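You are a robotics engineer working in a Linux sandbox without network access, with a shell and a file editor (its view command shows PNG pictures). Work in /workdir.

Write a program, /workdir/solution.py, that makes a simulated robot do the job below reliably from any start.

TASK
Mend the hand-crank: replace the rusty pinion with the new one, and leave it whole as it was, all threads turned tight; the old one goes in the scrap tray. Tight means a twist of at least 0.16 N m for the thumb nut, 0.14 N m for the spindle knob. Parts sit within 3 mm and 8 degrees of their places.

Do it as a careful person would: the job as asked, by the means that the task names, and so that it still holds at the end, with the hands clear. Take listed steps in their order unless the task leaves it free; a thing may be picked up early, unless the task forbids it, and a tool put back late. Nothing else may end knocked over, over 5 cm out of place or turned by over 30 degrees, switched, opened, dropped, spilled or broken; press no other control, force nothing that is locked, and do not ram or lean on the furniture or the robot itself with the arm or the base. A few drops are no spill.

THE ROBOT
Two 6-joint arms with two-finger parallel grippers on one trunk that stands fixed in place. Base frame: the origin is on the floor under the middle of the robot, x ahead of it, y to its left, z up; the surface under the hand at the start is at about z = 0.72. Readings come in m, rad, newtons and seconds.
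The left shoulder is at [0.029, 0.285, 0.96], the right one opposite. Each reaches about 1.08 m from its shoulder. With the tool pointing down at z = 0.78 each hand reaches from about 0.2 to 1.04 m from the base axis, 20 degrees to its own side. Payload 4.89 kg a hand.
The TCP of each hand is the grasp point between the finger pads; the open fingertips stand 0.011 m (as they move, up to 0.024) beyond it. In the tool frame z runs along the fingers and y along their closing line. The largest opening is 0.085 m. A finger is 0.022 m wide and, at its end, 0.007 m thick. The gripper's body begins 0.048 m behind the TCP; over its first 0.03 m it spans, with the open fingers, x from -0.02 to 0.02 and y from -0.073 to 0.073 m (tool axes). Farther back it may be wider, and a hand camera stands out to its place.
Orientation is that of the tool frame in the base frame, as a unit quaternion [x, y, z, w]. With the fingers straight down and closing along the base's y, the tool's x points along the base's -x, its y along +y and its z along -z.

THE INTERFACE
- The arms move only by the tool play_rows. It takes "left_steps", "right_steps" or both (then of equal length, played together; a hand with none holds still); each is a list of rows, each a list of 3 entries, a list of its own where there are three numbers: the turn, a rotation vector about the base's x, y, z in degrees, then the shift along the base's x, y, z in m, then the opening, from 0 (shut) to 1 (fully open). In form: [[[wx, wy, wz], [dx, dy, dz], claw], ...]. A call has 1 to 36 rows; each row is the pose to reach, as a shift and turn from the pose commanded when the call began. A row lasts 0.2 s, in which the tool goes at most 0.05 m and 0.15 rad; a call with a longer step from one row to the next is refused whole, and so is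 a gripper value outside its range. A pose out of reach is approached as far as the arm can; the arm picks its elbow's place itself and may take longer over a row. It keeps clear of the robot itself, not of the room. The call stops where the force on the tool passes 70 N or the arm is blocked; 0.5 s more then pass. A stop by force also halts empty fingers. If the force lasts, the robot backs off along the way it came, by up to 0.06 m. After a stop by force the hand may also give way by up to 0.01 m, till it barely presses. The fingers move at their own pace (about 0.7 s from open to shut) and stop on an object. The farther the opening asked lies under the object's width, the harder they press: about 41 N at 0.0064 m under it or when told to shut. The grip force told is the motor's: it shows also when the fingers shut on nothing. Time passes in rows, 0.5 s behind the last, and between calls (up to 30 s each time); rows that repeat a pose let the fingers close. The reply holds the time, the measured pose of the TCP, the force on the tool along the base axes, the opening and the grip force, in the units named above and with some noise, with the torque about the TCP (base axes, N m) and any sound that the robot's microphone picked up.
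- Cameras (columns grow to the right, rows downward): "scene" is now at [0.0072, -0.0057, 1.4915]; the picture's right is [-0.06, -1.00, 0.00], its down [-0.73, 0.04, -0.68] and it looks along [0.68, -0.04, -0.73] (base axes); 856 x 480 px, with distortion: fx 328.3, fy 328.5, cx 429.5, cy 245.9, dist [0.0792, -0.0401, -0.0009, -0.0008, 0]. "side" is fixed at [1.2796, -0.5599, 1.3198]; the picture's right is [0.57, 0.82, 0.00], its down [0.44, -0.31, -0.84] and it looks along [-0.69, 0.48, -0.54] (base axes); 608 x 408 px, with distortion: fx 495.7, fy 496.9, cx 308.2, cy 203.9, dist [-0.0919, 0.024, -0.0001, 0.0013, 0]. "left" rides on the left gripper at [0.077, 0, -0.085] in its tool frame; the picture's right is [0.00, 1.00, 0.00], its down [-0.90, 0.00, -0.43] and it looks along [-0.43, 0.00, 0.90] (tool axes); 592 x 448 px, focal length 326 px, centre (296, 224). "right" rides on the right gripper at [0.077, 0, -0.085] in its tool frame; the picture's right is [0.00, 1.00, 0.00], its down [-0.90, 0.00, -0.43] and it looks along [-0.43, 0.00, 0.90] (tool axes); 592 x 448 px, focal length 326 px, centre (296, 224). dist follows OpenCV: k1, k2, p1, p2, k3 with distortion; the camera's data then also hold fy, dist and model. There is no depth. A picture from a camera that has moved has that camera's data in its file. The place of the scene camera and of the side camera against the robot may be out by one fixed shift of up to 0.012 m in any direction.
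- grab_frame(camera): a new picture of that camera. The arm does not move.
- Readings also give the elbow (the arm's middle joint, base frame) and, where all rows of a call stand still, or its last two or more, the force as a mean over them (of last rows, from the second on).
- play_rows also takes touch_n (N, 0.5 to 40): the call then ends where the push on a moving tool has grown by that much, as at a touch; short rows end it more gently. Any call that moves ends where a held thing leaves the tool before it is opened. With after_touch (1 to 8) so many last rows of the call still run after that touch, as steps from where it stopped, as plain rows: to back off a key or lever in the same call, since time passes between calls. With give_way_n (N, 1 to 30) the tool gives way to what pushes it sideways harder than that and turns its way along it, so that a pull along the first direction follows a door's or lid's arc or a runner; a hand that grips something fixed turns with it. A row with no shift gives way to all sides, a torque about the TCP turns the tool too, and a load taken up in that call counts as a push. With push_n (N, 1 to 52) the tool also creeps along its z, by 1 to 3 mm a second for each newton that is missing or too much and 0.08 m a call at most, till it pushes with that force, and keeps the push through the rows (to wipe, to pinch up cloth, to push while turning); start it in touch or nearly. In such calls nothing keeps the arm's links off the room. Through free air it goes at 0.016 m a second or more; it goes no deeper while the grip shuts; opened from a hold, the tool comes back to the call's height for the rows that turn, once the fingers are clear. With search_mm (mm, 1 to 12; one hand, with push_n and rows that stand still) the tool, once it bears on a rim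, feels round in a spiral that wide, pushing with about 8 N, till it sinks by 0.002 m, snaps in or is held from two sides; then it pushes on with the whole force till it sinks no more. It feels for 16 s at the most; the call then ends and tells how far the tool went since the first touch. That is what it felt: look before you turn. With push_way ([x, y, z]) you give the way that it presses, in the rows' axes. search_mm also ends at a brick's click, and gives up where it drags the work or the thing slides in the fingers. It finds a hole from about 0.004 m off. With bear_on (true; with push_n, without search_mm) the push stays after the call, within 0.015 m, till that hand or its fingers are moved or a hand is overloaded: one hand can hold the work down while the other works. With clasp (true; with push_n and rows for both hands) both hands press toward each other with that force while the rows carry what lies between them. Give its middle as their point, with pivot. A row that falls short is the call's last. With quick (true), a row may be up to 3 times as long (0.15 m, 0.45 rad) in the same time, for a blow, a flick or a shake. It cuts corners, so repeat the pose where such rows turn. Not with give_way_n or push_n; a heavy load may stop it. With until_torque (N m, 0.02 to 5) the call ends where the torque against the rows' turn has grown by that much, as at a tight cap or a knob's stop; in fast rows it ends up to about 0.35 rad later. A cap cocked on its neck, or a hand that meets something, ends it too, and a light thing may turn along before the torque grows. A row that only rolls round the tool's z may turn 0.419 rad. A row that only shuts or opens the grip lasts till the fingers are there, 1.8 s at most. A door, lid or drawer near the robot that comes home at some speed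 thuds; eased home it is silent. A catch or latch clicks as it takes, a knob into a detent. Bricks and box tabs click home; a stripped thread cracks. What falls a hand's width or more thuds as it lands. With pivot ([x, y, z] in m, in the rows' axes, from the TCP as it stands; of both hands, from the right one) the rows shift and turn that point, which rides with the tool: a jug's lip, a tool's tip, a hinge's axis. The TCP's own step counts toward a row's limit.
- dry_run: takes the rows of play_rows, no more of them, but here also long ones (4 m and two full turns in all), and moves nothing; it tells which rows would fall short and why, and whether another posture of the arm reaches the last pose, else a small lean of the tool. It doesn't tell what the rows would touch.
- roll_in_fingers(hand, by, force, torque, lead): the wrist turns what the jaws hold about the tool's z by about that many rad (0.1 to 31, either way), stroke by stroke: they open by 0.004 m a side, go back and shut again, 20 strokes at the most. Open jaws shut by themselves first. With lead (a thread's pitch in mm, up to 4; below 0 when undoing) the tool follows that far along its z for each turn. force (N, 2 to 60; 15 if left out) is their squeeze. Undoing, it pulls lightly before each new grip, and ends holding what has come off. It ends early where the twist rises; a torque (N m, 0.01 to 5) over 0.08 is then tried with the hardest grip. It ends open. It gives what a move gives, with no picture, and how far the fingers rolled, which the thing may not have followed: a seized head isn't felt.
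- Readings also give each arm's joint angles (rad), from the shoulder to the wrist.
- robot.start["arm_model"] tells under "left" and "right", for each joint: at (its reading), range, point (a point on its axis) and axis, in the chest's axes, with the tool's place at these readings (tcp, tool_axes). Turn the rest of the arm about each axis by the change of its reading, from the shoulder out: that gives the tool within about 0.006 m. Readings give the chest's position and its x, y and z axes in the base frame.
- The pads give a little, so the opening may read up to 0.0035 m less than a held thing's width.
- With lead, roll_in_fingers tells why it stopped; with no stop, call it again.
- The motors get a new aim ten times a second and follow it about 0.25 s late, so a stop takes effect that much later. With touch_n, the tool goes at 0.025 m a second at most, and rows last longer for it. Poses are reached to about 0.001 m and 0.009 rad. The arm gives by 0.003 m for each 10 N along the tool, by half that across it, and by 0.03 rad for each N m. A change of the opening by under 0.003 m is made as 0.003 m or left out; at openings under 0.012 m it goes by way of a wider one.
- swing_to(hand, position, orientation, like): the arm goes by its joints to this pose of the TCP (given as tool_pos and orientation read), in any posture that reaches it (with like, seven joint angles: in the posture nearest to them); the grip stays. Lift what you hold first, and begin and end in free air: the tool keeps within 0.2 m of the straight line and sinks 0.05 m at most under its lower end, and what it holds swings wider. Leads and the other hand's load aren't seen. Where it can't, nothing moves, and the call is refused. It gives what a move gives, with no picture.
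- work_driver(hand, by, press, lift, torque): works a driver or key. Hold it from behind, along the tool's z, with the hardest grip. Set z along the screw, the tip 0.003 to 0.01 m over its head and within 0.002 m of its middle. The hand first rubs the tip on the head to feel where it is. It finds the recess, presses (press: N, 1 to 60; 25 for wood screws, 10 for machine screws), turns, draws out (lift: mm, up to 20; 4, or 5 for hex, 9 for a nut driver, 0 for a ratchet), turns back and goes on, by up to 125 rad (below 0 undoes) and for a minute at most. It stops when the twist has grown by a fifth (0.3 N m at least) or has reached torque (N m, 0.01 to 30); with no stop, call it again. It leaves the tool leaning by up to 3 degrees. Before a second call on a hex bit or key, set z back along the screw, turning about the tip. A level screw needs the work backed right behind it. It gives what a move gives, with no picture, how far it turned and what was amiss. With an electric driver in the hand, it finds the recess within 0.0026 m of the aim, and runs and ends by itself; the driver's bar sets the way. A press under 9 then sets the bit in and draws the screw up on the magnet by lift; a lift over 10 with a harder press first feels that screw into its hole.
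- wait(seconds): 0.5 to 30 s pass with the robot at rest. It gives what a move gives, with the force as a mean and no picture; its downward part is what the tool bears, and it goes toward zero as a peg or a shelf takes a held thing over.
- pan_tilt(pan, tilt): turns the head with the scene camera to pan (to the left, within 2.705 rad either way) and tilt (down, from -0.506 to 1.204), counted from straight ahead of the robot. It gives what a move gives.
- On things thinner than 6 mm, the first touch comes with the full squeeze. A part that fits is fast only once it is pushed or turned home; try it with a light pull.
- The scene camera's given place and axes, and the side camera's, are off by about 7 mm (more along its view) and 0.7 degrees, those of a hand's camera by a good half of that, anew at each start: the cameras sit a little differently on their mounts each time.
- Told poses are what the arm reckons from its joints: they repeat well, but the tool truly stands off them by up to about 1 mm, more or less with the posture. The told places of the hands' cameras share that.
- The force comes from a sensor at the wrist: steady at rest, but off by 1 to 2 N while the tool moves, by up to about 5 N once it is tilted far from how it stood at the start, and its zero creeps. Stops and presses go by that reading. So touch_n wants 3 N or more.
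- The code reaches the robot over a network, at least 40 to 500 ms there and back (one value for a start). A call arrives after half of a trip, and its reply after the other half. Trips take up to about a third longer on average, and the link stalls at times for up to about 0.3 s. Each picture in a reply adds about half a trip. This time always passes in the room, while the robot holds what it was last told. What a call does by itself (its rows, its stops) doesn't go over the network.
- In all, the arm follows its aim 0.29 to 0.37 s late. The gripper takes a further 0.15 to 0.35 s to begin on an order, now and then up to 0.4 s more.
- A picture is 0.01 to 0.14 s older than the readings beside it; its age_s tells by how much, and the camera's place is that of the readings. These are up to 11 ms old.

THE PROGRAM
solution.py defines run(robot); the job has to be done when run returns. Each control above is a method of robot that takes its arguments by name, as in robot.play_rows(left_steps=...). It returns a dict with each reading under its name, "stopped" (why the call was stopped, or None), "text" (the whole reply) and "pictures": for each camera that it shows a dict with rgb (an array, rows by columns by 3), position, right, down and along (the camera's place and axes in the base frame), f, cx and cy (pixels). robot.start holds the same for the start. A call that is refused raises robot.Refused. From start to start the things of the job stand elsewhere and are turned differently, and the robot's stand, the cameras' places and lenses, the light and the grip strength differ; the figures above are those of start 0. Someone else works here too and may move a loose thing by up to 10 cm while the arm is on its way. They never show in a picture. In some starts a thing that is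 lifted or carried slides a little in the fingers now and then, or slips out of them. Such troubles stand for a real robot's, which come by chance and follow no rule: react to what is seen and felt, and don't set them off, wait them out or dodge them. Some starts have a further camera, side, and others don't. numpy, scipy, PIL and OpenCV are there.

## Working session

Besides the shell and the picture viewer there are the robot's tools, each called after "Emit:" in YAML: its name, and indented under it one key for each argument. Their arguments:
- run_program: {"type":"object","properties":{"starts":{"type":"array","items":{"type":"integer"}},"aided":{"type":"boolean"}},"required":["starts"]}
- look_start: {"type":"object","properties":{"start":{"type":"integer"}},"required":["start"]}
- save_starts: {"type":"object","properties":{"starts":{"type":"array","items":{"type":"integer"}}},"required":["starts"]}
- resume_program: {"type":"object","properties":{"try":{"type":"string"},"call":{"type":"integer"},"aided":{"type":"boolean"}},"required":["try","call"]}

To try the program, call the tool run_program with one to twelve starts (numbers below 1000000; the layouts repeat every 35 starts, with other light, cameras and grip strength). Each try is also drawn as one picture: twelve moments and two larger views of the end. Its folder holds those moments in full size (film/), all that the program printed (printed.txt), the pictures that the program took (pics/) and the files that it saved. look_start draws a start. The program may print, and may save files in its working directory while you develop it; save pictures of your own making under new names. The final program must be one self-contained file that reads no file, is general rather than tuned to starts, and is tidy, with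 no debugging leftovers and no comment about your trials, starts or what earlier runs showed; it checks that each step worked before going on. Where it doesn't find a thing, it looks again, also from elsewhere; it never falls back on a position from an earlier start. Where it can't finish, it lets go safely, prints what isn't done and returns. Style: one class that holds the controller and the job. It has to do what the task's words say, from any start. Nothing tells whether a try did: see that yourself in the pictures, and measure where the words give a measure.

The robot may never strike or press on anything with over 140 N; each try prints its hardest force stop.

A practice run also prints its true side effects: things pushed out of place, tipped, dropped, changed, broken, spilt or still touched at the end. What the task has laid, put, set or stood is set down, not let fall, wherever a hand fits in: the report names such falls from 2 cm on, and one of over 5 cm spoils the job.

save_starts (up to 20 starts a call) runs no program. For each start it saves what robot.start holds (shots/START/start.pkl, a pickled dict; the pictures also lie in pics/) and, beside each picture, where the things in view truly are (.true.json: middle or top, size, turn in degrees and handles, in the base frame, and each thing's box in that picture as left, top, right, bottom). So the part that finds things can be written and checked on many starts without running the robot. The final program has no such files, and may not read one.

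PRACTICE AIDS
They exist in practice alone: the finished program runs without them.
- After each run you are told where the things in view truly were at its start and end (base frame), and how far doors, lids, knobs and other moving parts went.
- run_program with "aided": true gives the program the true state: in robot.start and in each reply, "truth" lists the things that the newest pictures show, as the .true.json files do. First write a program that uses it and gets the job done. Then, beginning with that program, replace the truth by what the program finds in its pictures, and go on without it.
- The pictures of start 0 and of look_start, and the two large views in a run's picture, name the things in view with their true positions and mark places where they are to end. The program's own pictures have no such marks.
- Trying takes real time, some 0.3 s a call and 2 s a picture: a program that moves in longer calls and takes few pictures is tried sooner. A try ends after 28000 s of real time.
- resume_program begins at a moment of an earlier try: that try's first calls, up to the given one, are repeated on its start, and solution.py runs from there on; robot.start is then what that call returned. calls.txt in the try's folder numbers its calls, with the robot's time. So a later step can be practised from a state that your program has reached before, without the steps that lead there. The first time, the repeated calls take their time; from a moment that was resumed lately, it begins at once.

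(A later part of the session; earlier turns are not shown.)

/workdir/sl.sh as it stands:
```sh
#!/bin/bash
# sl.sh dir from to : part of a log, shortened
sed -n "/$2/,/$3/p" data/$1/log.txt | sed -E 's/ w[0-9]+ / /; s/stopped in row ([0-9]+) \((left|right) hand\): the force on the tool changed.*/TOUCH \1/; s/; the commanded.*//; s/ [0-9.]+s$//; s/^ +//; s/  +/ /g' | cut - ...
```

```bash
cd /workdir && cat src/d_look.py
```

```text
    # ---- Looking ----

    def picture(self, camera=None):
        camera = camera or self.side
        self.call('wait', seconds=0.8)
        shot = self.robot.grab_frame(camera=camera)['pictures'][camera]
        screens = moved(self.hand, fingers(self.reading('finger_gap')))[1]
        return make_view(shot, self.mount.get(camera, np.eye(4)), screens)

    def look_round(self, point, ways, slant):
        """Pictures of a point from those of the (turn, lean, distance) ways that the arm can manage."""
        self.opening[self.side] = WIDE_OPEN
        heading, views = self.posture(shift(*point)).heading, []
        for yaw, tip, distance in ways:
            options = [(abs(aside) / 30 + back * 20 + over / 10 + higher * 20,
                        shift(z=higher) @ shift(*point) @ turn(z=heading) @ shift(-back) @ turn(y=-over)
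                        @ turn(z=yaw + aside) @ turn(y=-tip) @ shift(*apply(turn(y=-slant), distance * UP) - CAMERA))
                       for back, over in ((0, 0), (0.02, 0), (0.04, 0), (0.04, 6), (0.04, 12), (0.04, 20), (0.05, 30))
                       for aside in (-20, 0, 20) for higher in (0, 0.04)]
            try:
                hand = self.choose(options, WIDE_OPEN)
            except RuntimeError:
                continue
            self.travel(hand)
            views.append(self.picture())
        return views

    def find_board(self):
        """The felt board, as the head camera shows it."""
        for pan, tilt in ((0, 0.8), (0.4, 0.9), (-0.4, 0.9), (0, 1.1), (0, 0.5)):
            self.call('pan_tilt', pan=pan, tilt=tilt)
            view = self.picture('scene')
            ground = shift(0.8, 0, self.felt)
            cells = apply(ground, lattice(0.6, 0.01))
            pixels, shown = project(view, cells)
            green = greenness(sample(view.lab, pixels)[0]) * shown
            middles = cells[green > 0.5 * np.percentile(green, 95)] - ground[:3, 3]
            near_green = KDTree(middles).query(cells - ground[:3, 3], 250)[0][:, -1] < 0.15
            if near_green.any():
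                board, quality = locate([view], BOARD, [ground @ turn(z=yaw) for yaw in range(-135, 45, 3)],
                                        cells[near_green] - ground[:3, 3], 0.01, (9, 9, 9, 1, 1, 3))
                if quality > SURE:
                    self.board = shift(*board[:2, 3], self.felt) @ turn(z=yaw_of(board))
                    return self.map_surroundings(view, 0.15)
        raise RuntimeError('the felt board is nowhere to be seen')

    def overview(self, point):
        """A picture of the board's whole width at a point, from as nearly straight above as the arm reaches."""
        self.opening[self.side] = WIDE_OPEN
        below = self.board @ shift(np.clip(apply(inv(self.board), point)[0], -0.25, 0.25), -0.055)
        options = [(abs(tip) / 10, below @ turn(y=tip) @ shift(z=0.33) @ turn(z=90)) for tip in range(-44, 45, 2)]
        self.travel(self.choose(options, WIDE_OPEN))
        return self.picture()

    def spot(self, name, view):
        """Where on the board an overview has the tray or the crank's plate, and its match."""
        offsets = lattice(BOARD_SIZE[0], 0.01)
        offsets = offsets[np.abs(offsets[:, 1]) < BOARD_SIZE[1]] @ self.board[:3, :3].T
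        either_way = name == 'plate' and 'cover' in self.mounted
        shape, last = self.crank() if name == 'plate' else TRAY, self.at.get(name, self.board)
        poses = [shift(*self.board[:3, 3]) @ turn(z=yaw_of(last) + yaw) for yaw in range(-90, 90 + 180 * either_way, 10)]
        views = [behind(view, self.things('plate', 'tray', *self.mounted))]
        return max(locate(views, shape, poses, offsets, 0.01, FLAT),
                   locate(views, shape, [last], lattice(0.004, 0.004), 0.004, FLAT), key=lambda entry: entry[1])

    def find_large(self, name):
        """Find the tray or the crank's plate, looking from other places if need be; tell its overview."""
        for along in (0, 0.15, -0.15, 0.3, -0.3):
            point = self.lookout.get(name, self.board[:3, 3]) + along * self.board[:3, 0]
            view = self.overview(point)
            pose, quality = self.spot(name, view)
            if quality > SURE and norm(pose[:3, 3] - point) > 0.02:
                point = pose[:3, 3]
                view = self.overview(point)
                pose, quality = self.spot(name, view)
            if quality > (SURE if name == 'plate' and 'cover' not in self.mounted else CERTAIN):
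                self.at[name], self.lookout[name] = pose, point
                return view
        raise RuntimeError(f'the {name} is nowhere to be seen')

    def map_surroundings(self, view, doubt):
        """Note what the arm must stay off: the leaflet's slope behind the board and whatever lies beyond its ends."""
        poses = [self.board @ shift(*self.leaflet) @ turn(z=yaw) for yaw in range(-12, 13, 3)]
        leaflet = locate([view], LEAFLET, poses, lattice(doubt, 0.008), 0.008, FLAT, 0.6)[0]
        self.leaflet = (inv(self.board) @ leaflet)[:2, 3]
        sheet = np.mgrid[-0.23:0.24:0.02, 0:0.33:0.02, 0.015:0.016].reshape(3, -1).T
        ends = np.mgrid[BOARD_SIZE[0] + 0.03:0.6:0.02, -0.2:0.21:0.02, 0.09:0.1].reshape(3, -1).T
        self.surroundings = np.vstack([apply(leaflet @ LEAFLET_SHEET, sheet), apply(self.board, ends),
                                       apply(self.board @ turn(z=180), ends)])

    def calibrate(self):
        """Find how the hand's camera truly sits, from pictures of the crank taken all round it."""
        crank, plate = self.crank(), self.at['plate']
        ways = ((150, 0, 0.23), (75, 0, 0.23), (40, 22, 0.23), (0, 0, 0.3), (-40, 22, 0.23), (-150, 0, 0.23),
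                (-75, 0, 0.23))
        views = self.look_round(apply(plate, 0.023 * UP), ways, 15)
        sightings = [(view, *locate([view], crank, [plate], lattice(0.03, 0.003, (-0.01, 0, 0.01)), 0.003,
                                    (5, 5, 8, 1, 1, 3))) for view in views]
        sightings = [(view, inv(view.camera) @ pose) for view, pose, quality in sightings if quality > SURE]
        if len(sightings) < 5:
            raise RuntimeError(CRAMPED if len(views) < 5 else 'the crank is not where it was')
        points = crank[0][::40, 0]

        def changed(numbers):
            return shift(*numbers[:3] * MM) @ turn(*numbers[3:6]), plate @ shift(*numbers[6:9] * MM) @ turn(z=numbers[9])

        def misses(numbers):
            mount, pose = changed(numbers)
            return np.ravel([apply(inv(view.camera @ mount) @ pose, points) - apply(seen, points)
                             for view, seen in sightings]) / MM

        solution = least_squares(misses, np.zeros(10))
        if np.std(solution.fun) > 0.8:
            raise RuntimeError('the pictures of the crank disagree')
        mount, plate = changed(solution.x)
        views = [view for view, _ in sightings]
        told = views[0].camera
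        for view in views:
            view.camera = view.camera @ mount
        self.at['plate'] = fit(views, crank, plate, (5, 5, 3, 0, 0, 3), (3, 3, 2, 2, 2, 2), (5, 5, 5, 1, 1, 1))
        self.mount[self.side] = inv(told) @ views[0].camera
        self.board[2, 3] = self.at['plate'][2, 3]

    def past_load(self, view):
        return behind(view, moved(self.pose_of(self.held), SHAPES[self.held])) if self.held else view

    def follow_crank(self, view):
        """Make sure of the plate's place from a close picture."""
        views = [self.past_load(view)]
        pose, quality = locate(views, self.crank(), [self.at['plate']], lattice(0.006, 0.002), 0.002, FLAT, 0.015)
        if quality < SURE:
            raise RuntimeError('the crank is not where it was')
        self.at['plate'] = pose
        self.at['plate'] = fit(views, self.on_crank('plate'), pose, (1, 1, 0, 0, 0, 1), (2, 2, 2))

    def follow_mounted(self, views, name, play, turns=(0,), heights=(0.0,)):
        """Measure how a part sits on the crank; tell its match."""
        poses = [self.pose_of(name) @ turn(z=yaw) for yaw in turns]
        pose, quality = locate(views, self.on_crank(name), poses, lattice(0, 1, heights), 0.001, play)
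        if quality > SURE:
            self.mounted[name] = inv(self.at['plate']) @ pose
        return quality

    def follow_loose(self, name):
        """Make sure of a loose part's place from a close picture."""
        piece, view = PARTS[name], self.picture()
        turns = (-10, 0, 10) if piece.keyed else (0,)
        pose, quality = locate([view], piece.shape, [self.at[name] @ turn(z=yaw) for yaw in turns],
                               lattice(0.0045, 0.0015), 0.0015, (3, 3, 0, 0, 0, 5 * piece.keyed))
        if quality < SURE * piece.contrast:
            self.lose(name, 'is not where it was')
        self.at[name] = pose

    def has_colour(self, views, name, pose):
        """Whether what is seen at a pose has the colour of the part: its hue, or the knob's black."""
        piece = PARTS[name]
        points = apply(pose, (piece.points + piece.middle) / 2)
        colours = np.vstack([sample(view.lab, project(view, points)[0])[0] for view in views])
        if name == 'knob':
            lab = np.vstack([view.lab[::4, ::4] for view in views])
            felt = lab[greenness(lab) >= min(np.percentile(greenness(lab), 90), 0.15)]
            return np.median(colours[:, 0]) + 16 < 0.65 * (np.median(felt[:, 0]) + 16)
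        light, red, yellow = colours.mean(0)
        return not piece.hue or (np.hypot(red, yellow) > 0.15 * (light + 16)
                                 and piece.hue[0] < np.degrees(np.arctan2(yellow, red)) < piece.hue[1])

    def off_board(self, points):
        """How far outside the board's outline points are; below zero within it."""
        return (np.abs(apply(inv(self.board), points)[..., :2]) - BOARD_SIZE).max(-1)

    def can_rest(self, name, pose):
        """Whether a part at a pose would bear on the felt, the table or a known thing, and be sunk in none."""
        points = apply(pose, PARTS[name].points)
        heights = points[:, 2] - self.felt + BOARD_HEIGHT * (self.off_board(points) > -0.002)
        return -0.002 < min(heights.min(), clearance(points, self.things()[1])) < 0.003

    def changes(self, view):
        """Where an overview differs from the one taken before the current step."""
        if self.before is None or not np.allclose(view.camera, self.before.camera, atol=0.015):
            return np.zeros(view.lab.shape[:2], bool)
        places = cast_all(view, self.felt + 0.03)
        pixels = project(self.before, places.reshape(-1, 3))[0].reshape(*places.shape[:2], 2)
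        was, now = (cv2.GaussianBlur(lab, (0, 0), 2) for lab in (sample(self.before.lab, pixels), view.lab))
        return norm(now - was, axis=2) > 7

    def strange(self, view):
        """Where a picture shows neither felt nor table."""
        light = view.lab[..., :1] + 16
        tone, off = np.dstack([np.log(light) / 0.5, view.lab[..., 1:] / light / 0.14]), self.off_board(cast_all(view, self.felt))
        felt, table = (norm(tone - np.median(tone[where], 0), axis=2) < 1 for where in (off < 0, abs(off - 0.025) < 0.02))
        return ~felt & ~(table & (off > -0.01))

    def clues(self, view, depth):
        """Lines of sight to what has changed, or lies about unexplained: on each, where a part's middle may be."""
        eye, solids, lines = view.camera[:3, 3], self.things()[1], []
        for mask, anywhere in ((self.changes(view), True), (self.strange(view), False)):
            for pixel in blobs(mask)[:, None]:
                ray = np.vstack([cast(view, pixel, self.felt + height) for height in np.arange(-0.002, 0.13, 0.003)])
                lowest = hidden(ray, eye, solids, 0 if anywhere else 0.004).sum()
                line = ray[lowest:lowest + round(depth / 0.003)]
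                if (len(line) and (anywhere or not lowest) and project(view, line)[1][0]
                        and self.off_board(line[0]) < (0.3 if anywhere else 0.11)
                        and norm((self.surroundings - line[0])[:, :2], axis=1).min() > 0.015):
                    lines.append(line)
        return lines

    def inspect(self, name, line):
        """Look closely round a line of places for a part, however it lies; tell its pose and match."""
        piece = PARTS[name]
        small = piece.sides == 8
        reach, step, distance = (0.012, 0.002, 0.16) if small else (0.045, 0.005, 0.21)
        views = self.look_round(line.mean(0), [(yaw, 0, distance) for yaw in (100, 0, -100)], 26)
        views = [behind(view, self.things()) for view in views]
        places = (line[::1 if small else 2, None] + lattice(reach, step)).reshape(-1, 3)
        best = None, 0
        for turns in ways_to_lie(piece) if len(views) > 1 else ():
            pose, quality = discover(views, piece.shape, piece.middle, turns, places, step, 1 if small else PETALS)
            quality *= (1 if self.can_rest(name, pose) else 0.7) / piece.contrast
            if quality > best[1] + 0.03 and self.has_colour(views, name, pose):
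                best = pose, quality
            if best[1] > 0.6 and not small:
                break
        return best

    def find(self, name, view):
        """Find a lost part, beginning with an overview: wherever there is a clue, on its pin, or where it last was."""
        piece, last = PARTS[name], self.lost[name]
        on_pin = apply(self.at['plate'] @ piece.seat, piece.middle + lattice(0, 1, np.arange(0, 1.7 * piece.entry, 0.0025)))
        depth = 0.018 if piece.sides == 8 else 0.066
        plumb = lattice(0, 1, np.arange(0, 0.2, 0.003)) + (*last[:2], self.felt)
        below = plumb[~hidden(plumb, last + UP, self.things()[1], 0)][:round(depth / 0.003)]
        best, visited = (None, SURE), [-UP]
        for along in (0, -0.2, 0.2):
            view = self.overview(last + along * self.board[:3, 0]) if along else view
            lines = sorted(self.clues(view, depth), key=lambda line: norm((line[0] - last)[:2])
                           + (not self.has_colour([view], name, shift(*line[:6].mean(0) - piece.middle))))
            for line in lines[:5] + [on_pin, below]:
                if best[1] < CERTAIN and norm(visited - line[0], axis=1).min() > 0.008:
                    visited.append(line[0])
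                    best = max(best, self.inspect(name, line), key=lambda entry: entry[1])
            if best[0] is not None:
                return self.note(name, best[0])
        raise RuntimeError(f'the {name} is nowhere to be seen')

    def in_tray(self, view):
        """Whether something of a pinion's size covers the tray's red floor."""
        floor = np.mgrid[-0.048:0.049:0.002, -0.036:0.037:0.002, 0.016:0.017]
        pixels, shown = project(view, apply(self.at['tray'], floor.reshape(3, -1).T))
        red = sample(view.lab, pixels)[0, :, 1]
        rusty = shown & (red > 0) & (red < 0.65 * np.median(red[shown]))
        return ndimage.uniform_filter(rusty.reshape(floor.shape[1:3]) * 1.0, 9, mode='constant').max() > 0.65

    def free_spot(self, name, view):
        """A pose for a part on free felt near the crank, with room kept for the larger parts."""
        cell = 0.005
        grid = np.mgrid[-BOARD_SIZE[0]:BOARD_SIZE[0]:cell, -BOARD_SIZE[1]:BOARD_SIZE[1]:cell, 0:1][..., 0]
        cells = apply(self.board, grid.reshape(3, -1).T)
        pixels, shown = project(view, cells)
        green = sample(ndimage.minimum_filter(cv2.GaussianBlur(greenness(view.lab), (0, 0), 1), 3), pixels)[0]
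        free = shown & (green > 0.45 * np.percentile(green[shown], 70))
        if name in self.at and abs(self.at[name][2, 3] - self.felt) < 0.003:
            free |= hidden(cells, view.camera[:3, 3], moved(self.at[name], SHAPES[name])[1], 0.007)
        free &= ~hidden(cells, view.camera[:3, 3], self.things(name)[1], 0)
        spots = cells.reshape(*grid.shape[1:], 3)[::2, ::2].reshape(-1, 3)
        waiting = [other for other in ('cover', 'crank arm') if other in self.mounted and 'new pinion' not in self.mounted]
        for other in waiting + [name]:
            piece = PARTS[other]
            gap = open_round(piece.width)
            room = ndimage.distance_transform_edt(np.pad(free.reshape(grid.shape[1:]), 1))[1:-1, 1:-1] * cell
            tips = apply(piece.grip, [(0, gap / 2 + 0.008, 0), (0, -gap / 2 - 0.008, 0)])
            outline = np.vstack([piece.shape[0][::12, 0], tips])
            options = []
            for yaw in yaw_of(self.board) + np.arange(0, 360, 30):
                places = apply(inv(self.board), spots[:, None] + apply(turn(z=yaw), outline))
                margin = ndimage.map_coordinates(room, ((places[..., :2] + BOARD_SIZE) / cell).T, order=1).min(0)
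                cost = 3 * norm(spots - self.at['plate'][:3, 3], axis=1) + 3 * np.maximum(1 - margin / 0.032, 0)
                options += [(cost[i], shift(*spots[i]) @ turn(z=yaw) @ piece.grip) for i in np.flatnonzero(margin > 0.009)]
            spot = self.choose(options, gap, other) @ inv(piece.grip)
            if other == name:
                return spot
            taken = KDTree(apply(spot, outline)[:, :2])
            free = free & (taken.query(cells[:, :2])[0] > 0.01)
```

```bash
cd /workdir && sed -n 1,260p src/e_job.py
```

```text
    # ---- Handling parts ----

    def proper_grasps(self, name):
        """The hand's poses on a part as it now lies, each with a cost."""
        piece, pose = PARTS[name], self.pose_of(name)
        return [(1, pose @ piece.grip @ turn(z=180)),
                *((0, pose @ turn(z=360 * i / piece.sides) @ piece.grip) for i in range(piece.sides))]

    def grip_on(self, name):
        """The best of the proper ways to hold a part, in the part's frame."""
        return inv(self.pose_of(name)) @ self.choose(self.proper_grasps(name), open_round(PARTS[name].width), name)

    def pinches_on(self, name):
        """All ways to take hold of a fallen part: (cost, (hand pose, width, opening))."""
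        piece, pose = PARTS[name], self.at[name]
        ground = apply(pose, piece.points)[:, 2].min()
        for (cost, hand), higher in product(self.proper_grasps(name), (0, 0.002)):
            if tilt_of(hand) < 51:
                yield cost + 250 * higher - 0.5, (hand @ shift(z=higher), piece.width, open_round(piece.width))
        level = level_frame(pose[:3, 2])
        for rank, (middle, width, axis) in enumerate(piece.pinches):
            middle, width = apply(pose, np.array(middle) * MM), width * MM
            ways = [(level @ turn(y=spin))[:3, 0] for spin in range(0, 180, 15)] if axis is None else [pose[:3, axis]]
            frames = [shift(*middle) @ level_frame(way) for way in ways if abs(way[2]) < 0.6]
            for frame, tip, aside, depth in product(frames, range(-50, 51, 10), (-5, 0, 5), (8, 3)):
                hand = frame @ turn(y=tip) @ shift((aside - tip / 10) * MM, 0, tip_length(width) - depth * MM)
                lift = max(ground + 0.0015 - apply(hand, fingertips(open_round(width)))[:, 2].min(), 0)
                if lift < 0.007:
                    cost = (tilt_of(inv(hand) @ pose) / 25 + min(rank, 1) + 2 * (axis == 2) + abs(frame[2, 1])
                            + abs(aside) / 8 + (8 - depth) / 6)
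                    for way_round, play in product((0, 180), (12, 6)):
                        yield cost + (12 - play) / 8, (shift(z=lift) @ hand @ turn(z=way_round), width, width + play * MM)

    def best_pinch(self, name):
        """The way to take a fallen part that leaves room for the fingers, and for the part to come away."""
        obstacles, (edges, solids) = self.obstacles(name), self.things(name)
        own = apply(self.at[name], PARTS[name].points)

        def surcharge(option):
            hand, _, gap = option
            strain, jaws = self.strain(hand, gap, obstacles), moved(hand, fingers(gap))[1]
            if (np.isinf(strain) or clearance(own, jaws) < 0 or clearance(edges[:, 0], jaws) < 0.0008
                    or clearance(apply(hand, fingertips(gap)), solids) < 0):
                return np.inf
            way_out = 0.02 * hand[:3, 2] + np.arange(0, 0.07, 0.006)[:, None] * UP
            return strain + 2 * (clearance((own[::5, None] + way_out).reshape(-1, 3), solids) < 0)

        return cheapest(self.pinches_on(name), surcharge)

    def reach_for(self, grasp, gap, aside=np.zeros(3)):
        """Bring the open fingers down round a part, or down aside of it and then round it."""
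        self.set_gap(gap)
        beside = shift(*aside) @ grasp
        self.glide(beside @ shift(z=0.03), 0.01)
        if self.feel(beside, 0.003) > 0.003:
            self.failed.append(grasp)
            raise RuntimeError('something is in the way of the fingers')
        self.settle(beside)
        if aside.any():
            self.glide(grasp, 0.0006, touch_n=5)

    def hold(self, name, pose, width):
        """Shut the fingers on a part that is at a pose."""
        self.set_gap(0)
        if abs(self.reading('finger_gap') - width) > 0.0045:
            self.failed.append(self.hand)
            self.lose(name, 'is not between the fingers')
        self.forget(name)
        self.held, self.in_hand, self.held_width = name, inv(self.hand) @ pose, self.reading('finger_gap')

    def release(self):
        """Open the fingers and draw them back along the tool."""
        aside = np.zeros(3)
        if self.held:
            aside = self.pose_of(self.held)[:3, :3] @ PARTS[self.held].aside
            self.note(self.held, self.pose_of(self.held))
        self.set_gap(open_round(self.reading('finger_gap')))
        if aside.any():
            self.glide(shift(*aside) @ self.hand, 0.002)
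        self.glide(self.hand @ shift(z=HOVER), 0.008)
        self.set_gap(WIDE_OPEN)

    def roll(self, name, way, torque):
        """Turn a threaded part by some strokes, on (way 1) or off (way -1); tell why that stopped."""
        stopped = self.call('roll_in_fingers', hand=self.side, by=25 * way, lead=PARTS[name].pitch * way, force=22,
                            torque=torque)
        self.opening[self.side] = self.reading('finger_gap')
        if 'nothing' in stopped or 'left the tool' in stopped:
            self.lose(name, 'is no longer between the fingers')
        return stopped

    def unscrew(self, name):
        """Undo a threaded part and keep hold of it."""
        piece = PARTS[name]
        top = apply(self.at['plate'] @ piece.seat @ piece.grip, piece.entry * UP)
        for _ in range(6):
            nearly_off = self.hand[2, 3] > top[2] - 0.002
            if 'come off' in self.roll(name, -1, BREAK_LOOSE):
                return self.hold(name, self.hand @ inv(piece.grip) @ shift(z=-0.0015), piece.width)
            self.glide(shift(*top[:2], min(self.hand[2, 3], top[2])) @ turn(z=yaw_of(self.hand)))
            if nearly_off:
                return self.hold(name, self.hand @ inv(piece.grip), piece.width)
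        self.lose(name, 'has not come off its thread')

    def tighten(self, name):
        """Run a threaded part down until the twist has risen to what is tight."""
        piece = PARTS[name]
        home = self.at['plate'] @ piece.seat @ piece.grip
        for _ in range(6):
            before = self.hand[2, 3]
            if 'torque' in self.roll(name, 1, TIGHT):
                return
            height = max(before - 2.6 * piece.pitch * MM, home[2, 3])
            self.glide(shift(*home[:2, 3], height) @ turn(z=yaw_of(self.hand)))
        self.lose(name, 'has not come tight')

    def reach_on_crank(self, name):
        """Look once more from close by and bring the fingers round a part on its pin."""
        piece, grip = PARTS[name], self.grip_on(name)
        self.travel(shift(z=HOVER + piece.entry) @ self.pose_of(name) @ grip)
        view = self.picture()
        self.follow_crank(view)
        if name == 'crank arm':
            self.follow_mounted([view], name, (0.5, 0.5, 1, 6, 2, 5), range(-30, 31, 5))
        pose = self.pose_of(name)
        self.reach_for(pose @ grip, open_round(piece.width), pose[:3, :3] @ piece.aside)

    def take_from_crank(self, name):
        """Undo a part if it is threaded, and lift it off its pin."""
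        piece = PARTS[name]
        self.reach_on_crank(name)
        pose, seat = self.pose_of(name), self.at['plate'] @ piece.seat
        if piece.pitch:
            self.unscrew(name)
        else:
            self.hold(name, pose, piece.width)
            self.glide(shift(*seat[:2, 3], pose[2, 3] + 0.002) @ turn(z=yaw_of(pose)) @ inv(self.in_hand), 0.002)
        self.draw_out(shift(z=max(seat[2, 3] + piece.entry - self.pose_of(name)[2, 3], 0) + 0.005) @ self.hand)

    def draw_out(self, *goals):
        """Bring the held part through some hand poses, and back if it catches on something."""
        start = self.hand
        for goal in goals:
            if self.glide(goal, 0.004, touch_n=10) and self.glide(goal, 0.002, touch_n=10):
                self.glide(start, 0.004, touch_n=10)
                self.failed.append(start)
                self.lose(self.held, 'does not come away')

    def pick_up(self, name):
        """Take a loose part by its proper grip and lift it; bring it to free felt first if need be."""
        piece = PARTS[name]
        try:
            grip = self.grip_on(name) if self.stands_on_felt(name) else None
        except RuntimeError:
            grip = None
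        if grip is None:
            self.retrieve(name)
            grip = self.grip_on(name)
        self.travel(self.at[name] @ grip @ shift(z=HOVER))
        self.follow_loose(name)
        pose = self.at[name]
        self.reach_for(pose @ grip, open_round(piece.width), pose[:3, :3] @ piece.aside)
        self.hold(name, pose, piece.width)
        self.measure_hold(self.picture())
        self.rise(0.02)

    def retrieve(self, name):
        """Bring a part that has fallen, or lies too far off, to the free spot; a leaning hand turns it upright."""
        pose = self.at[name]
        grasp, width, gap = self.best_pinch(name)
        self.travel(grasp @ shift(z=HOVER))
        try:
            self.reach_for(grasp, gap, pose[:3, :3] @ PARTS[name].aside)
        except RuntimeError:
            self.lose(name, 'cannot be got at')
        self.hold(name, pose, width)
        out = self.hand @ shift(z=0.02)
        self.draw_out(out, self.within_reach(shift(z=0.04) @ out))
        self.lay_aside()
        if not self.stands_on_felt(name):
            self.lose(name, 'may not be standing yet')

    def measure_hold(self, view):
        """See how the part sits between the fingers."""
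        piece, frame = PARTS[self.held], self.hand @ shift(*self.in_hand[:3, 3])
        in_frame = inv(frame) @ self.pose_of(self.held)
        turns = (-10, 0, 10) if piece.shape is PINION else (0,)
        pose, quality = locate([view], moved(in_frame, piece.shape), [frame @ turn(z=yaw) for yaw in turns],
                               lattice(0.004, 0.001) @ frame[:3, :3].T, 0.001, (2, 2, 0, 0, 0, 8 * piece.keyed))
        if quality > SURE:
            self.in_hand = inv(self.hand) @ pose @ in_frame

    def resting(self, hand, height):
        """A hand pose raised or lowered until the load, or a fingertip, is at a height."""
        return shift(z=height - apply(hand, self.load())[:, 2].min()) @ hand

    def set_down(self, hand):
        """Carry the held part to a hand pose, lower it until it stands and let go."""
        self.travel(shift(z=0.018) @ hand)
        if self.feel(hand, beyond=0.008) > 0.014:
            self.failed.append(hand)
        self.release()

    def lay_aside(self):
        """Set the held part down on the free spot, upright or as nearly so as the hand can bring it."""
        name, piece, spot = self.held, PARTS[self.held], self.refuge
        spin = yaw_of(piece.grip @ self.in_hand) * (piece.sides == 8)
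        options = [(-3, spot @ turn(z=spin) @ inv(self.in_hand))]
        for yaw, tip in product(range(0, 360, 15), range(-50, 51, 5)):
            pose = turn(z=yaw) @ turn(y=tip) @ self.in_hand
            hand = shift(*(apply(spot, piece.middle) - apply(pose, piece.middle))) @ pose @ inv(self.in_hand)
            askew = abs(wrap(yaw_of(pose) - yaw_of(spot), 180)) * (piece.sides == 1)
            fall = max(apply(pose, piece.middle)[2] - apply(pose, piece.points)[:, 2].min() - piece.middle[2] - 0.008, 0)
            options.append((tilt_of(pose) / 12 + askew / 20 + fall / 0.001, hand))
        options = [(cost, self.resting(hand, self.felt)) for cost, hand in options if tilt_of(hand) < 51]
        self.set_down(self.choose(options, open_round(self.held_width)))
        if tilt_of(self.at[name]) < 5:
            self.at[name] = shift(*self.at[name][:2, 3], self.felt) @ turn(z=yaw_of(self.at[name]))

    def insert(self, name):
        """Put the held part over its pin and lower it home, or onto the start of its thread."""
        piece, gear = PARTS[name], yaw_of(self.mounted['gear'])
        seat = piece.seat @ turn(z={'new pinion': -3 * gear, 'crank arm': gear}.get(name, 0))
        turns = range(0, 360, 30) if piece.sides == 8 else (0,)
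        options = [(0, self.at['plate'] @ seat @ turn(z=yaw) @ inv(self.in_hand)) for yaw in turns]
        hand = self.choose(options, open_round(piece.width))
        seat = inv(self.at['plate']) @ hand @ self.in_hand
        self.travel(shift(z=piece.entry + 0.03) @ hand)
        view, in_hand, plate = self.picture(), self.in_hand, self.at['plate']
        self.measure_hold(view)
        if self.droop() or norm((self.in_hand - in_hand)[:3, 3]) > 0.0015:
            raise RuntimeError(f'the {name} has slid in the fingers')
        self.follow_crank(view)
        if name == 'cover':
            # It hides too much of the crank for this picture to better the earlier one.
            if norm((self.at['plate'] - plate)[:3, 3]) > 0.003:
                raise RuntimeError('the crank is not where it was')
            self.at['plate'] = plate
        self.work_home(self.at['plate'] @ seat)

    def work_home(self, seat):
        """Lower the held part along its pin; where it bears on something too soon, try a little to each side."""
        name, piece = self.held, PARTS[self.held]
        over = shift(z=piece.snug + 0.004) @ seat @ inv(self.in_hand)
        if self.feel(over, 0.003) > 0.003:
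            raise RuntimeError(f'something is in the way of the {name}')
        if piece.pitch:
            self.settle(over)
            self.feel(shift(z=-0.004) @ over, 0.0006, 0.003)
            return self.note(name, self.pose_of(name))
        for x, y, yaw in FEELING_ROUND:
            home = seat @ shift(x * MM, y * MM) @ turn(z=yaw * piece.slack) @ inv(self.in_hand)
            self.settle(shift(z=self.hand[2, 3] - home[2, 3]) @ home)
            if self.feel(home, beyond=0.002) < piece.guided:
                return
            self.rise(0.003)
            if self.droop():
                break
        raise RuntimeError(f'the {name} does not go home')
```

```bash
cd /workdir && sed -n 261,500p src/e_job.py; cat dev/x_slip.py; cat dev/t_pinch.py; cat dev/spy.py
```

```text
    def is_home(self, name):
        """Whether a part is down on its seat: a threaded one is felt for with shut fingers, any other looked at."""
        piece, view = PARTS[name], self.picture()
        self.mounted[name] = shift(*piece.seat[:3, 3]) @ turn(z=yaw_of(self.mounted[name]))
        self.follow_crank(view)
        if piece.pitch:
            top = apply(self.pose_of(name), (2 * piece.middle[2] + tip_length(0)) * UP)
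            self.set_gap(0)
            proud = self.feel(shift(*top) @ turn(z=yaw_of(self.hand)), beyond=0.004)
            self.rise()
            self.set_gap(WIDE_OPEN)
            return abs(proud) < 0.003
        if name == 'crank arm':
            self.mounted[name] = self.mounted[name] @ ARM_SAG
        quality = self.follow_mounted([view], name, (0.5, 0.5, 3, 3, 2, 3), heights=np.arange(0, 0.012, 0.001))
        return quality > SURE and self.mounted[name][2, 3] < piece.seat[2, 3] + 0.0033

    # ---- The job ----

    def prepare(self):
        """Find the crank, the tray and the new pinion."""
        for self.side in OUTWARD:
            self.park()
        self.find_board()
        self.at = {'plate': self.board.copy()}
        self.mounted = {name: PARTS[name].seat for name in (*OVER_THE_PINION, 'rusty pinion')}
        self.mounted['gear'] = shift(SPINDLE * MM, 0, 0.016)
        self.map_surroundings(self.find_large('plate'), 0.05)
        self.use_arm(self.better_arm())
        view = self.find_large('plate')
        self.board = fit([view], BOARD, self.board, (15, 15, 0, 0, 0, 3), (12, 8, 5, 3, 2))
        self.map_surroundings(view, 0.03)
        self.find_large('tray')
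        self.lost['new pinion'] = self.at['plate'][:3, 3]
        self.find('new pinion', view)
        self.bring_in_reach()

    def leeway(self, plate, side=None, names=PARTS):
        """The least reach or room that an arm has to spare at the crank's parts."""
        arms = [self.posture(plate @ PARTS[name].seat @ PARTS[name].grip, side) for name in names]
        room = KDTree(self.surroundings).query([arm.links for arm in arms])[0].min() - LINK_RADIUS
        return min(room + 0.01, *(arm.spare for arm in arms))

    def reaches_seat(self, name, side):
        return self.leeway(self.at['plate'], side, [name]) > 0.012

    def better_arm(self):
        return max(OUTWARD, key=lambda side: (min(self.leeway(self.at['plate'], side), 0.025), side == self.side))

    def use_arm(self, side):
        """Go on with one arm, its camera trued up and the other arm out of the way."""
        if side != self.side:
            self.park()
            self.side = side
        if side not in self.mount:
            self.find_large('plate')
            self.calibrate()

    def bring_in_reach(self):
        self.use_arm(self.better_arm())
        if self.leeway(self.at['plate']) < 0.015:
            self.draw_near()

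    def draw_near(self):
        """Slide the crank by its knob or spindle until the arm reaches all of its parts with ease."""
        plate = self.at['plate']
        outline = apply(plate, PLATE[0][::4, 0])
        others = KDTree(self.things('plate', *self.mounted)[0][len(BOARD[0]):, 0, :2])
        overhang = max(self.off_board(outline).max(), 0)
        ways = (way for way in sorted(lattice(0.14, 0.004), key=norm)
                if self.off_board(outline + way).max() <= overhang
                and others.query((outline + way)[:, :2])[0].min() > 0.008
                and self.leeway(shift(*way) @ plate) > 0.022)
        way = next(ways, None)
        if way is None:
            raise RuntimeError('there is no room to bring the crank within reach')
        knob = PARTS['knob']
        grip = inv(plate) @ self.choose([(0, plate @ knob.seat @ turn(z=yaw) @ knob.grip) for yaw in range(0, 360, 45)],
                                        open_round(knob.width), 'knob')
        self.travel(shift(z=HOVER) @ plate @ grip)
        self.follow_crank(self.picture())
        self.reach_for(self.at['plate'] @ grip, open_round(knob.width))
        self.set_gap(0)
        for move in (0.002 * UP, way, -0.002 * UP):
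            self.glide(shift(*move) @ self.hand, 0.002, rest=1)
        self.release()

    def survey(self, name):
        """Look the board over before a step: have the crank in reach, the part found and a free spot for it."""
        self.use_arm(self.other_side if self.trouble == CRAMPED else self.side)
        if name in self.lost:
            view = self.overview(self.lookout['plate'])
            plate, quality = self.spot('plate', view)
            if quality > SURE:
                self.at['plate'] = plate
            self.find(name, view)
        view = self.find_large('plate')
        at_crank = name in self.mounted or (name != 'rusty pinion' and self.stands_on_felt(name))
        if at_crank and not self.reaches_seat(name, self.side):
            self.bring_in_reach()
            view = self.find_large('plate')
        self.before, self.trouble = view, None
        self.refuge = self.free_spot(name, view)

    def stands_on_felt(self, name):
        pose = self.pose_of(name)
        return tilt_of(pose) < 5 and abs(pose[2, 3] - self.felt) < 0.003

    def take_off(self, name):
        """Take a part off the crank, or from wherever else it lies amiss, and lay it on the felt."""
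        self.survey(name)
        if self.stands_on_felt(name):
            return
        if name in self.mounted:
            self.take_from_crank(name)
            self.lay_aside()
        else:
            self.retrieve(name)
        self.follow_loose(name)

    def over_tray(self, name, in_hand):
        """The hand pose that stands a part in the tray, leaning as little as the reach allows."""
        piece, tray = PARTS[name], self.at['tray']
        load = np.vstack([fingertips(piece.width), apply(in_hand, piece.points)])
        heading, options = self.posture(tray).heading, []
        for tip in range(0, 56, 5):
            for aside, roll in product(range(-60, 61, 15) if tip else (0,), (0, 90, -90)):
                hand = turn(z=heading + aside) @ turn(y=-tip) @ turn(z=roll)
                hand = shift(*-apply(hand @ in_hand, piece.middle)[:2], -apply(hand, load)[:, 2].min()) @ hand
                cost = tip / 25 + abs(aside) / 200 + (tip > 20 and not roll)
                options += [(cost + np.hypot(x, y) * 20, shift(*apply(tray, (x, y, 0.004))) @ hand)
                            for x in np.linspace(-0.03, 0.03, 5) for y in (-0.017, 0, 0.017)]
        return self.choose(options, open_round(piece.width), name)

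    def scrap(self, name):
        """Stand a part in the scrap tray, unless it is seen to be there."""
        if self.in_tray(self.find_large('tray')) and name not in self.mounted:
            return self.forget(name)
        self.survey(name)
        if (np.abs(apply(inv(self.at['tray']) @ self.pose_of(name), PARTS[name].middle)) < TRAY_ROOM).all():
            return self.forget(name)
        try:
            self.over_tray(name, inv(PARTS[name].grip))
        except RuntimeError:
            # The other arm has to do it, by way of the felt if the crank is too far for that one.
            if not self.reaches_seat(name, self.other_side):
                self.take_off(name)
            raise
        if name in self.mounted:
            self.take_from_crank(name)
        else:
            self.pick_up(name)
        for _ in range(3):
            self.travel(shift(z=HOVER) @ self.over_tray(name, self.in_hand))
            tray = self.at['tray']
            poses = [tray @ turn(z=yaw) for yaw in range(-90, 90, 6)]
            pose, quality = locate([self.past_load(self.picture())], TRAY, poses, lattice(0.11, 0.004), 0.004, FLAT)
            if quality < SURE:
                raise RuntimeError('the tray is not where it was')
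            self.at['tray'] = pose
            if norm((pose - tray)[:3, 3]) < 0.01:
                break
        self.set_down(self.over_tray(name, self.in_hand))
        if not self.in_tray(self.find_large('tray')):
            self.lose(name, 'is not in the tray')
        self.forget(name)

    def put_on(self, name):
        """Put a part on its seat, tighten it if it is threaded, and see that it is home."""
        piece = PARTS[name]
        self.survey(name)
        if name not in self.mounted:
            if not self.stands_on_felt(name):
                self.take_off(name)
                self.survey(name)
            if 'cover' not in self.mounted:
                view, = self.look_round(self.pose_of('gear')[:3, 3], [(0, 0, 0.2)], 15)
                self.follow_crank(view)
                self.follow_mounted([view], 'gear', (0.3, 0.3, 0, 0, 0, 3), (-3, 0, 3))
            self.pick_up(name)
            self.insert(name)
        elif piece.pitch:
            self.reach_on_crank(name)
        else:
            self.travel(self.pose_of(name) @ self.grip_on(name) @ shift(z=HOVER))
        if piece.pitch:
            self.tighten(name)
        self.release()
        if not self.is_home(name):
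            self.take_off(name)
            raise RuntimeError(f'the {name} was not down on its seat')

    def let_go(self):
        """Lay down what is held, and get the hand clear."""
        for _ in range(3):
            try:
                if self.held:
                    self.rise(0.01)
                    self.lay_aside()
                elif self.hand[2, 3] < self.felt + 0.13:
                    self.release()
                return
            except (RuntimeError, self.robot.Refused):
                continue

    def attempt(self, step, *arguments):
        """Do a step, beginning it again after a mishap; tell whether it could be done."""
        self.trouble = None
        for _ in range(TRIES):
            try:
                step(*arguments)
                return True
            except (RuntimeError, self.robot.Refused) as mishap:
                self.trouble = str(mishap)
                self.let_go()
        return False

    def mend(self):
        steps = {'find the crank, the tray and the new pinion': (self.prepare,),
                 **{f'take off the {name}': (self.take_off, name) for name in OVER_THE_PINION},
                 'scrap the rusty pinion': (self.scrap, 'rusty pinion'),
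                 **{f'put on the {name}': (self.put_on, name) for name in ('new pinion', *OVER_THE_PINION[::-1])}}
        for number, step in enumerate(steps.values()):
            if not self.attempt(*step):
                print(f'Stopped because {self.trouble}. Not done: {", ".join(list(steps)[number:])}.')
                break
        self.attempt(self.park)


def run(robot):
    CrankMender(robot).mend()

# practice scaffold: lets go of a carried part now and then, to exercise the recovery
_travel = CrankMender.travel; _done = set(); _rng = []
def _slippy(s, goal):
    if not _rng: _rng.append(np.random.default_rng(int(abs(s.robot.start['pictures']['right']['f']) * 1e3) + int(s.robot.start['pictures']['right']['rgb'][::7, ::7].sum())))
    rng = _rng[0]; by = sys._getframe(1).f_code.co_name; key = (s.held, 'new pinion' in s.mounted)
    if s.held and key not in _done and norm((goal - s.hand)[:2, 3]) > 0.04:
        _done.add(key)
        if rng.uniform() < (0.5 if PARTS[s.held].sides == 1 else 0.3):
            a = s.hand; u = rng.uniform(0.1, 1); name = s.held
            g = shift(*(a[:2, 3] * (1 - u) + goal[:2, 3] * u)) @ turn(z=yaw_of(a) + u * wrap(yaw_of(goal) - yaw_of(a)) * (PARTS[name].sides == 1))
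            g = s.resting(g, s.felt + 0.096)
            if s.posture(g).spare > 0.006:
                _travel(s, g)
                s.opening[s.side] = min(s.reading('finger_gap') + 0.005, WIDE_OPEN); d = (goal - a)[:3, 3] * (1, 1, 0); d = d / norm(d) * 0.004
                s.notes.append('DROP')
                s.play([(np.zeros(3), d * k) for k in (1, 2, 3, 4)]); s.call('wait', seconds=1)
                s.lose(name, 'x')
    return _travel(s, goal)
Spy.travel = _slippy
# plan the retrieval for every recorded fallen part
import sys; A=sys.argv[1:]; sys.argv=sys.argv[:1]
exec(open('/workdir/dev/showset.py').read())
import re; seen=[]; ims=[]; n=0
for d in sorted(sum((glob.glob('data/'+a) for a in A),[])):
    R=loadrun(d); name=None
    for l in open(d+'/log.txt'):
        if l.startswith('STEP'): name=' '.join(l.split()[2:])
        if 'PIC' not in l or name not in PARTS: continue
        k=int(l.split()[1]); r=R[k]; m=mender(r)
        if name not in m.at or m.stands_on_felt(name) or r['by']!='overview' or any(np.allclose(m.at[name],s,atol=.15) and norm((m.at[name]-s)[:3,3])<.003 for s in seen): continue
        seen.append(m.at[name]); m.failed=[]; t=time.time(); pose=m.at[name]; o='%s:%d %s t%d z%d'%(d[5:],k,name.split()[-1],tilt_of(pose),(pose[2,3]-m.felt)*1e3)
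        try:
            h,w,g=m.best_pinch(name); o+=' lean%d rel%d w%d+%d'%(tilt_of(h)+.5,tilt_of(inv(h)@pose),w*1e3+.5,(g-w)*1e3+.5)
            m.refuge=m.free_spot(name,viewof(r)); m.forget(name); m.held=name; m.in_hand=inv(h)@pose; m.held_width=w; m.reading=lambda n:w
            def sd(hand):
                global o; m.at[name]=hand@m.in_hand; o+=' > lean%d t%d'%(tilt_of(hand)+.5,tilt_of(m.at[name]))
            m.set_down=sd; m.lay_aside()
        except RuntimeError as e: o+=' FAIL'
        n+=1; print(o,'%.0fs'%(time.time()-t),end=' | ' if n%2 else '\n')


# ======== development logging ========
import json, pickle, sys, time, traceback
_w0 = time.time()
_log = open('log.txt', 'w')
def log(*a): _log.write(' '.join(str(x) for x in a) + '\n'); _log.flush()
def ps(p): return '(%.1f %.1f %.1f y%.1f t%.1f)' % (*(p[:3, 3] * 1000), yaw_of(p), tilt_of(p))
_NAMES = {id(v): k for k, v in dict(BOARD=BOARD, LEAFLET=LEAFLET, TRAY=TRAY, PINION=PINION, COVER=COVER, ARM=ARM, KNOB=KNOB, NUT=NUT).items()}
_locate = locate
def locate(views, shape, poses, offsets, step, play, *a):
    t = time.process_time(); r = _locate(views, shape, poses, offsets, step, play, *a); f = sys._getframe(1)
    log('    locate', f.f_code.co_name, _NAMES.get(id(shape), f.f_locals.get('name', '')), ps(r[0]), 'q=%.2f' % r[1], 'd', ps(inv(poses[len(poses) // 2]) @ r[0]) if len(offsets) < 200 else '', '%.1fs' % (time.process_time() - t))
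    return r
_discover = discover
def discover(views, shape, *a):
    t = time.process_time(); r = _discover(views, shape, *a)
    log('    locate inspect', _NAMES.get(id(shape)), ps(r[0]), 'q=%.2f' % r[1], '%.1fs' % (time.process_time() - t))
    return r
TRUE = {'knob': ('spindle knob', (0, 0, .0075)), 'crank arm': ('crank arm', (0, .0295, .022)), 'rear nut': ('thumb nut', (0, 0, .006)), 'front nut': ('thumb nut', (0, 0, .006)), 'cover': ('gear cover', (.013, 0, .0145)),
        'rusty pinion': ('rusty pinion', (0, 0, .0115)), 'new pinion': ('new pinion', (0, 0, .0115)), 'plate': ('crank back plate', (0, 0, .042)), 'gear': ('large gear', (0, 0, .029)), 'tray': ('scrap tray', (0, 0, .011))}
class Spy(CrankMender):
    shots = []; notes = []
    def call(s, control, **k):
        try:
            return super().call(control, **k)
        finally:
            r = s.state
            if control != 'wait' or r['stopped'] or 'heard' in r['text']:
                f = sys._getframe(1); names = []
                while f and f.f_code.co_name not in ('attempt', 'mend', 'run'):
                    if f.f_code.co_name not in ('play', 'glide', 'call'): names.append(f.f_code.co_name)
                    f = f.f_back
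                extra = [l[:150] for l in r['text'].split('\n') if not l.startswith(('left', 'right', 'clock', 'chest', 'head'))]
                log('  t%.0f w%.0f %s %s F%s g%.1f/%.0f' % (r['clock'], time.time() - _w0, '<'.join(names[:2]), ps(s.hand), s.reading('contact_force'), s.reading('finger_gap') * 1000, s.reading('grasp_force')), ' / '.join(e for e in extra if 'played' not in e or r['stopped']))
    def picture(s, camera=None):
        grab = s.robot.grab_frame; got = {}
        class R:
            def __getattr__(_, n): return getattr(robot0, n)
            def grab_frame(_, **k): got.update(grab(**k)); return got
        robot0, s.robot = s.robot, R()
        try: v = super().picture(camera)
        finally: s.robot = robot0
        tr = got.get('truth') or []; out = []
        for n in [*s.at, *s.mounted] + ([s.held] if s.held else []):
            c = [t for t in tr if t['name'] == TRUE[n][0] and 'centre' in t]
            if not c: continue
            p = s.pose_of(n); m = apply(p, TRUE[n][1]); t = min(c, key=lambda t: norm(np.array(t['centre']) - m)); d = (np.array(t['centre']) - m) * 1000
            dy = wrap(t['yaw'] - yaw_of(p), 30 if 'pinion' in n else 180 if n == 'tray' else 360) * (n not in PARTS or PARTS[n].keyed)
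            if np.abs(d).max() > (4 if n == 'tray' else 1.6) or abs(dy) > 2 or abs(t['tilt'] - tilt_of(p)) > 2 or n == s.held: out.append('%s%s dy%.0f tilt%d' % (n, np.round(d, 1), dy, t['tilt']))
        for n in s.lost:
            out += ['LOST %s %s tilt%d' % (n, t['centre'], t['tilt']) for t in tr if t['name'] == TRUE[n][0] and 'centre' in t]
        log('   PIC', len(s.shots), sys._getframe(1).f_code.co_name, '; '.join(out) if s.side in s.mount else '')
        s.shots.append(dict(by=sys._getframe(1).f_code.co_name, cam=v.camera.copy(), truth=tr, hand=s.hand, gap=s.reading('finger_gap'), vars=pickle.dumps({k: x for k, x in vars(s).items() if k not in ('robot', 'state', 'before')})))
        return v
    def attempt(s, step, *a):
        log('STEP', step.__name__, *[x for x in a if isinstance(x, str)])
        def wrapped(*a):
            try: return step(*a)
            except Exception as e:
                log('TROUBLE', e); s.notes.append('t%.0f %s' % (s.state['clock'], str(e)[4:44])); raise
        return super().attempt(wrapped, *a)
def run(robot):
    m = Spy(robot); t = time.process_time(); w = time.time()
    try: m.mend()
    except Exception: log(traceback.format_exc()); print('CRASH', traceback.format_exc()[-200:])
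    finally:
        pickle.dump(m.shots, open('shots.pkl', 'wb')); print('cpu %.0f wall %s+%.0f' % (time.process_time() - t, time.strftime('%H:%M:%S', time.gmtime(_w0)), time.time() - _w0), m.notes)
```

```bash
cd /workdir && cat dev/off.py dev/showset.py | head -80; ./sl.sh r24/50 "PIC 49" "PIC 53" 200 | head -60
```

```text
# offline harness: the real class on recorded pictures
exec(open('/workdir/dev/lib.py').read())
exec(''.join(open(f'/workdir/src/{f}.py').read() for f in ('c_move','d_look','e_job')))
def mender(r):
    m=object.__new__(CrankMender); m.lost={}; m.before=None; m.lookout={}; m.trouble=None; m.leaflet=(0,.19); m.surroundings=-UP[None]; vars(m).update(pickle.loads(pickle.dumps(r['vars']))); return m
def true(r,n): return [t for t in r['truth'] if t['name']==n and 'centre' in t]
exec(open('/workdir/dev/off.py').read())
def crop(v,c,r,size,items=()):
    px=project(v,np.array([c]))[0][0]; R=r*v.focal/norm(c-v.camera[:3,3]); k=size/2/R
    w=SimpleNamespace(**vars(v)); w.rgb=(255*(v.rgb/255.)**.75).astype(np.uint8)
    return cv2.getRectSubPix(draw(w,items,k) if items else cv2.resize(w.rgb[:,:,::-1],None,fx=k,fy=k,interpolation=cv2.INTER_CUBIC),(size,size),tuple((px+.5)*k-.5))
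if __name__=='__main__' and len(sys.argv)>2:
    P,N=pickle.load(open(sys.argv[1],'rb')); ims=[]
    for k in map(int,sys.argv[2:]):
        s=P[k]
        for r in s['recs']:
            im=crop(viewof(r),s['c'],.075 if PARTS[s['name']].sides==1 else .026,170); cv2.putText(im,str(k),(3,14),0,.5,(0,255,255)); ims.append(im)
    sheet(ims,6)
PIC 49 overview knob[-1.5 -5.6 -1.5] dy0 tilt0; new pinion[-1. -0. -0.8] dy-9 tilt110
locate spot plate (795.8 157.7 727.8 y7.3 t0.0) q=0.69 d 
t1067 travel<_slippy (701.9 8.5 790.9 y-62.3 t40.1) F[2.2, 1.1, -1.7] g85.1/0 
t1069 set_gap<reach_for (701.7 8.5 790.7 y-62.2 t39.9) F[1.9, 1.5, -1.3] g38.9/0 
t1070 reach_for<stand_up (696.4 16.8 780.0 y-62.4 t40.3) F[2.2, 0.8, -1.8] g38.9/0 
t1072 feel<reach_for (691.4 27.4 765.1 y-62.4 t39.8) F[1.6, 0.9, -0.9] g38.9/0 TOUCH 9
t1074 feel<reach_for (691.3 27.3 768.1 y-62.4 t39.8) F[1.8, 1.3, -1.9] g38.9/0 
t1075 feel<reach_for (689.7 30.3 765.4 y-62.4 t39.9) F[1.8, 1.4, -1.2] g38.9/0 TOUCH 4
TROUBLE something is in the way of the fingers
t1076 set_gap<release (689.6 29.2 765.5 y-62.4 t39.8) F[1.5, 0.9, -1.7] g50.8/0 
t1079 release<let_go (703.9 4.6 800.4 y-62.3 t39.7) F[1.7, 1.2, -2.4] g50.8/0 
t1080 set_gap<release (703.6 4.9 800.3 y-62.4 t39.8) F[1.7, 0.7, -2.0] g85.1/0 
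t1086 travel<_slippy (783.1 30.7 1056.9 y95.0 t3.7) F[0.9, 0.4, -0.8] g85.1/0 
PIC 50 overview knob[-1.5 -5.6 -1.5] dy0 tilt0; new pinion[-1. -0. -0.8] dy-9 tilt110
locate spot plate (795.9 157.9 727.8 y7.3 t0.0) q=0.69 d 
t1090 travel<_slippy (782.9 31.7 1056.9 y95.4 t4.3) F[0.0, 0.0, 0.4] g85.1/0 
PIC 51 overview knob[-1.5 -5.6 -1.5] dy0 tilt0; new pinion[-1. -0. -0.8] dy-9 tilt110
locate spot plate (795.7 158.1 727.8 y7.4 t0.0) q=0.68 d 
t1095 travel<_slippy (700.5 8.5 790.5 y117.9 t39.8) F[2.2, 1.2, -1.4] g85.1/0 
t1097 set_gap<reach_for (700.4 8.4 791.2 y117.8 t39.8) F[2.1, 1.4, -1.9] g39.3/0 
t1098 reach_for<stand_up (697.1 16.4 779.6 y117.8 t39.8) F[2.0, 1.4, -2.0] g39.3/0 
t1100 feel<reach_for (691.1 28.3 765.7 y117.9 t39.8) F[1.9, 1.8, -0.8] g39.3/0 TOUCH 9
t1102 feel<reach_for (691.2 28.2 768.7 y117.8 t39.8) F[2.1, 1.0, -2.1] g39.3/0 
t1103 feel<reach_for (689.4 30.6 765.5 y117.9 t39.8) F[2.1, 1.4, -1.4] g39.3/0 TOUCH 4
TROUBLE something is in the way of the fingers
t1105 set_gap<release (689.7 29.5 764.7 y117.8 t39.8) F[1.8, 1.3, -1.8] g51.2/0 
t1107 release<let_go (702.6 3.2 799.7 y117.8 t39.7) F[2.3, 2.0, -2.2] g51.2/0 
t1108 set_gap<release (702.5 3.8 799.7 y117.8 t39.8) F[2.1, 1.4, -1.7] g85.1/0 
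t1111 travel<_slippy (783.4 30.7 1056.7 y95.2 t3.9) F[0.1, 0.4, -0.1] g85.1/0 
PIC 52 overview knob[-1.5 -5.6 -1.5] dy0 tilt0; new pinion[-1. -0. -0.8] dy-9 tilt110
locate spot plate (795.4 157.8 727.8 y7.3 t0.0) q=0.69 d 
t1114 travel<_slippy (783.1 31.9 1056.8 y95.2 t3.9) F[0.6, 0.5, -0.1] g85.1/0 
PIC 53 overview knob[-1.5 -5.6 -1.5] dy0 tilt0; new pinion[-1. -0. -0.8] dy-9 tilt110
```

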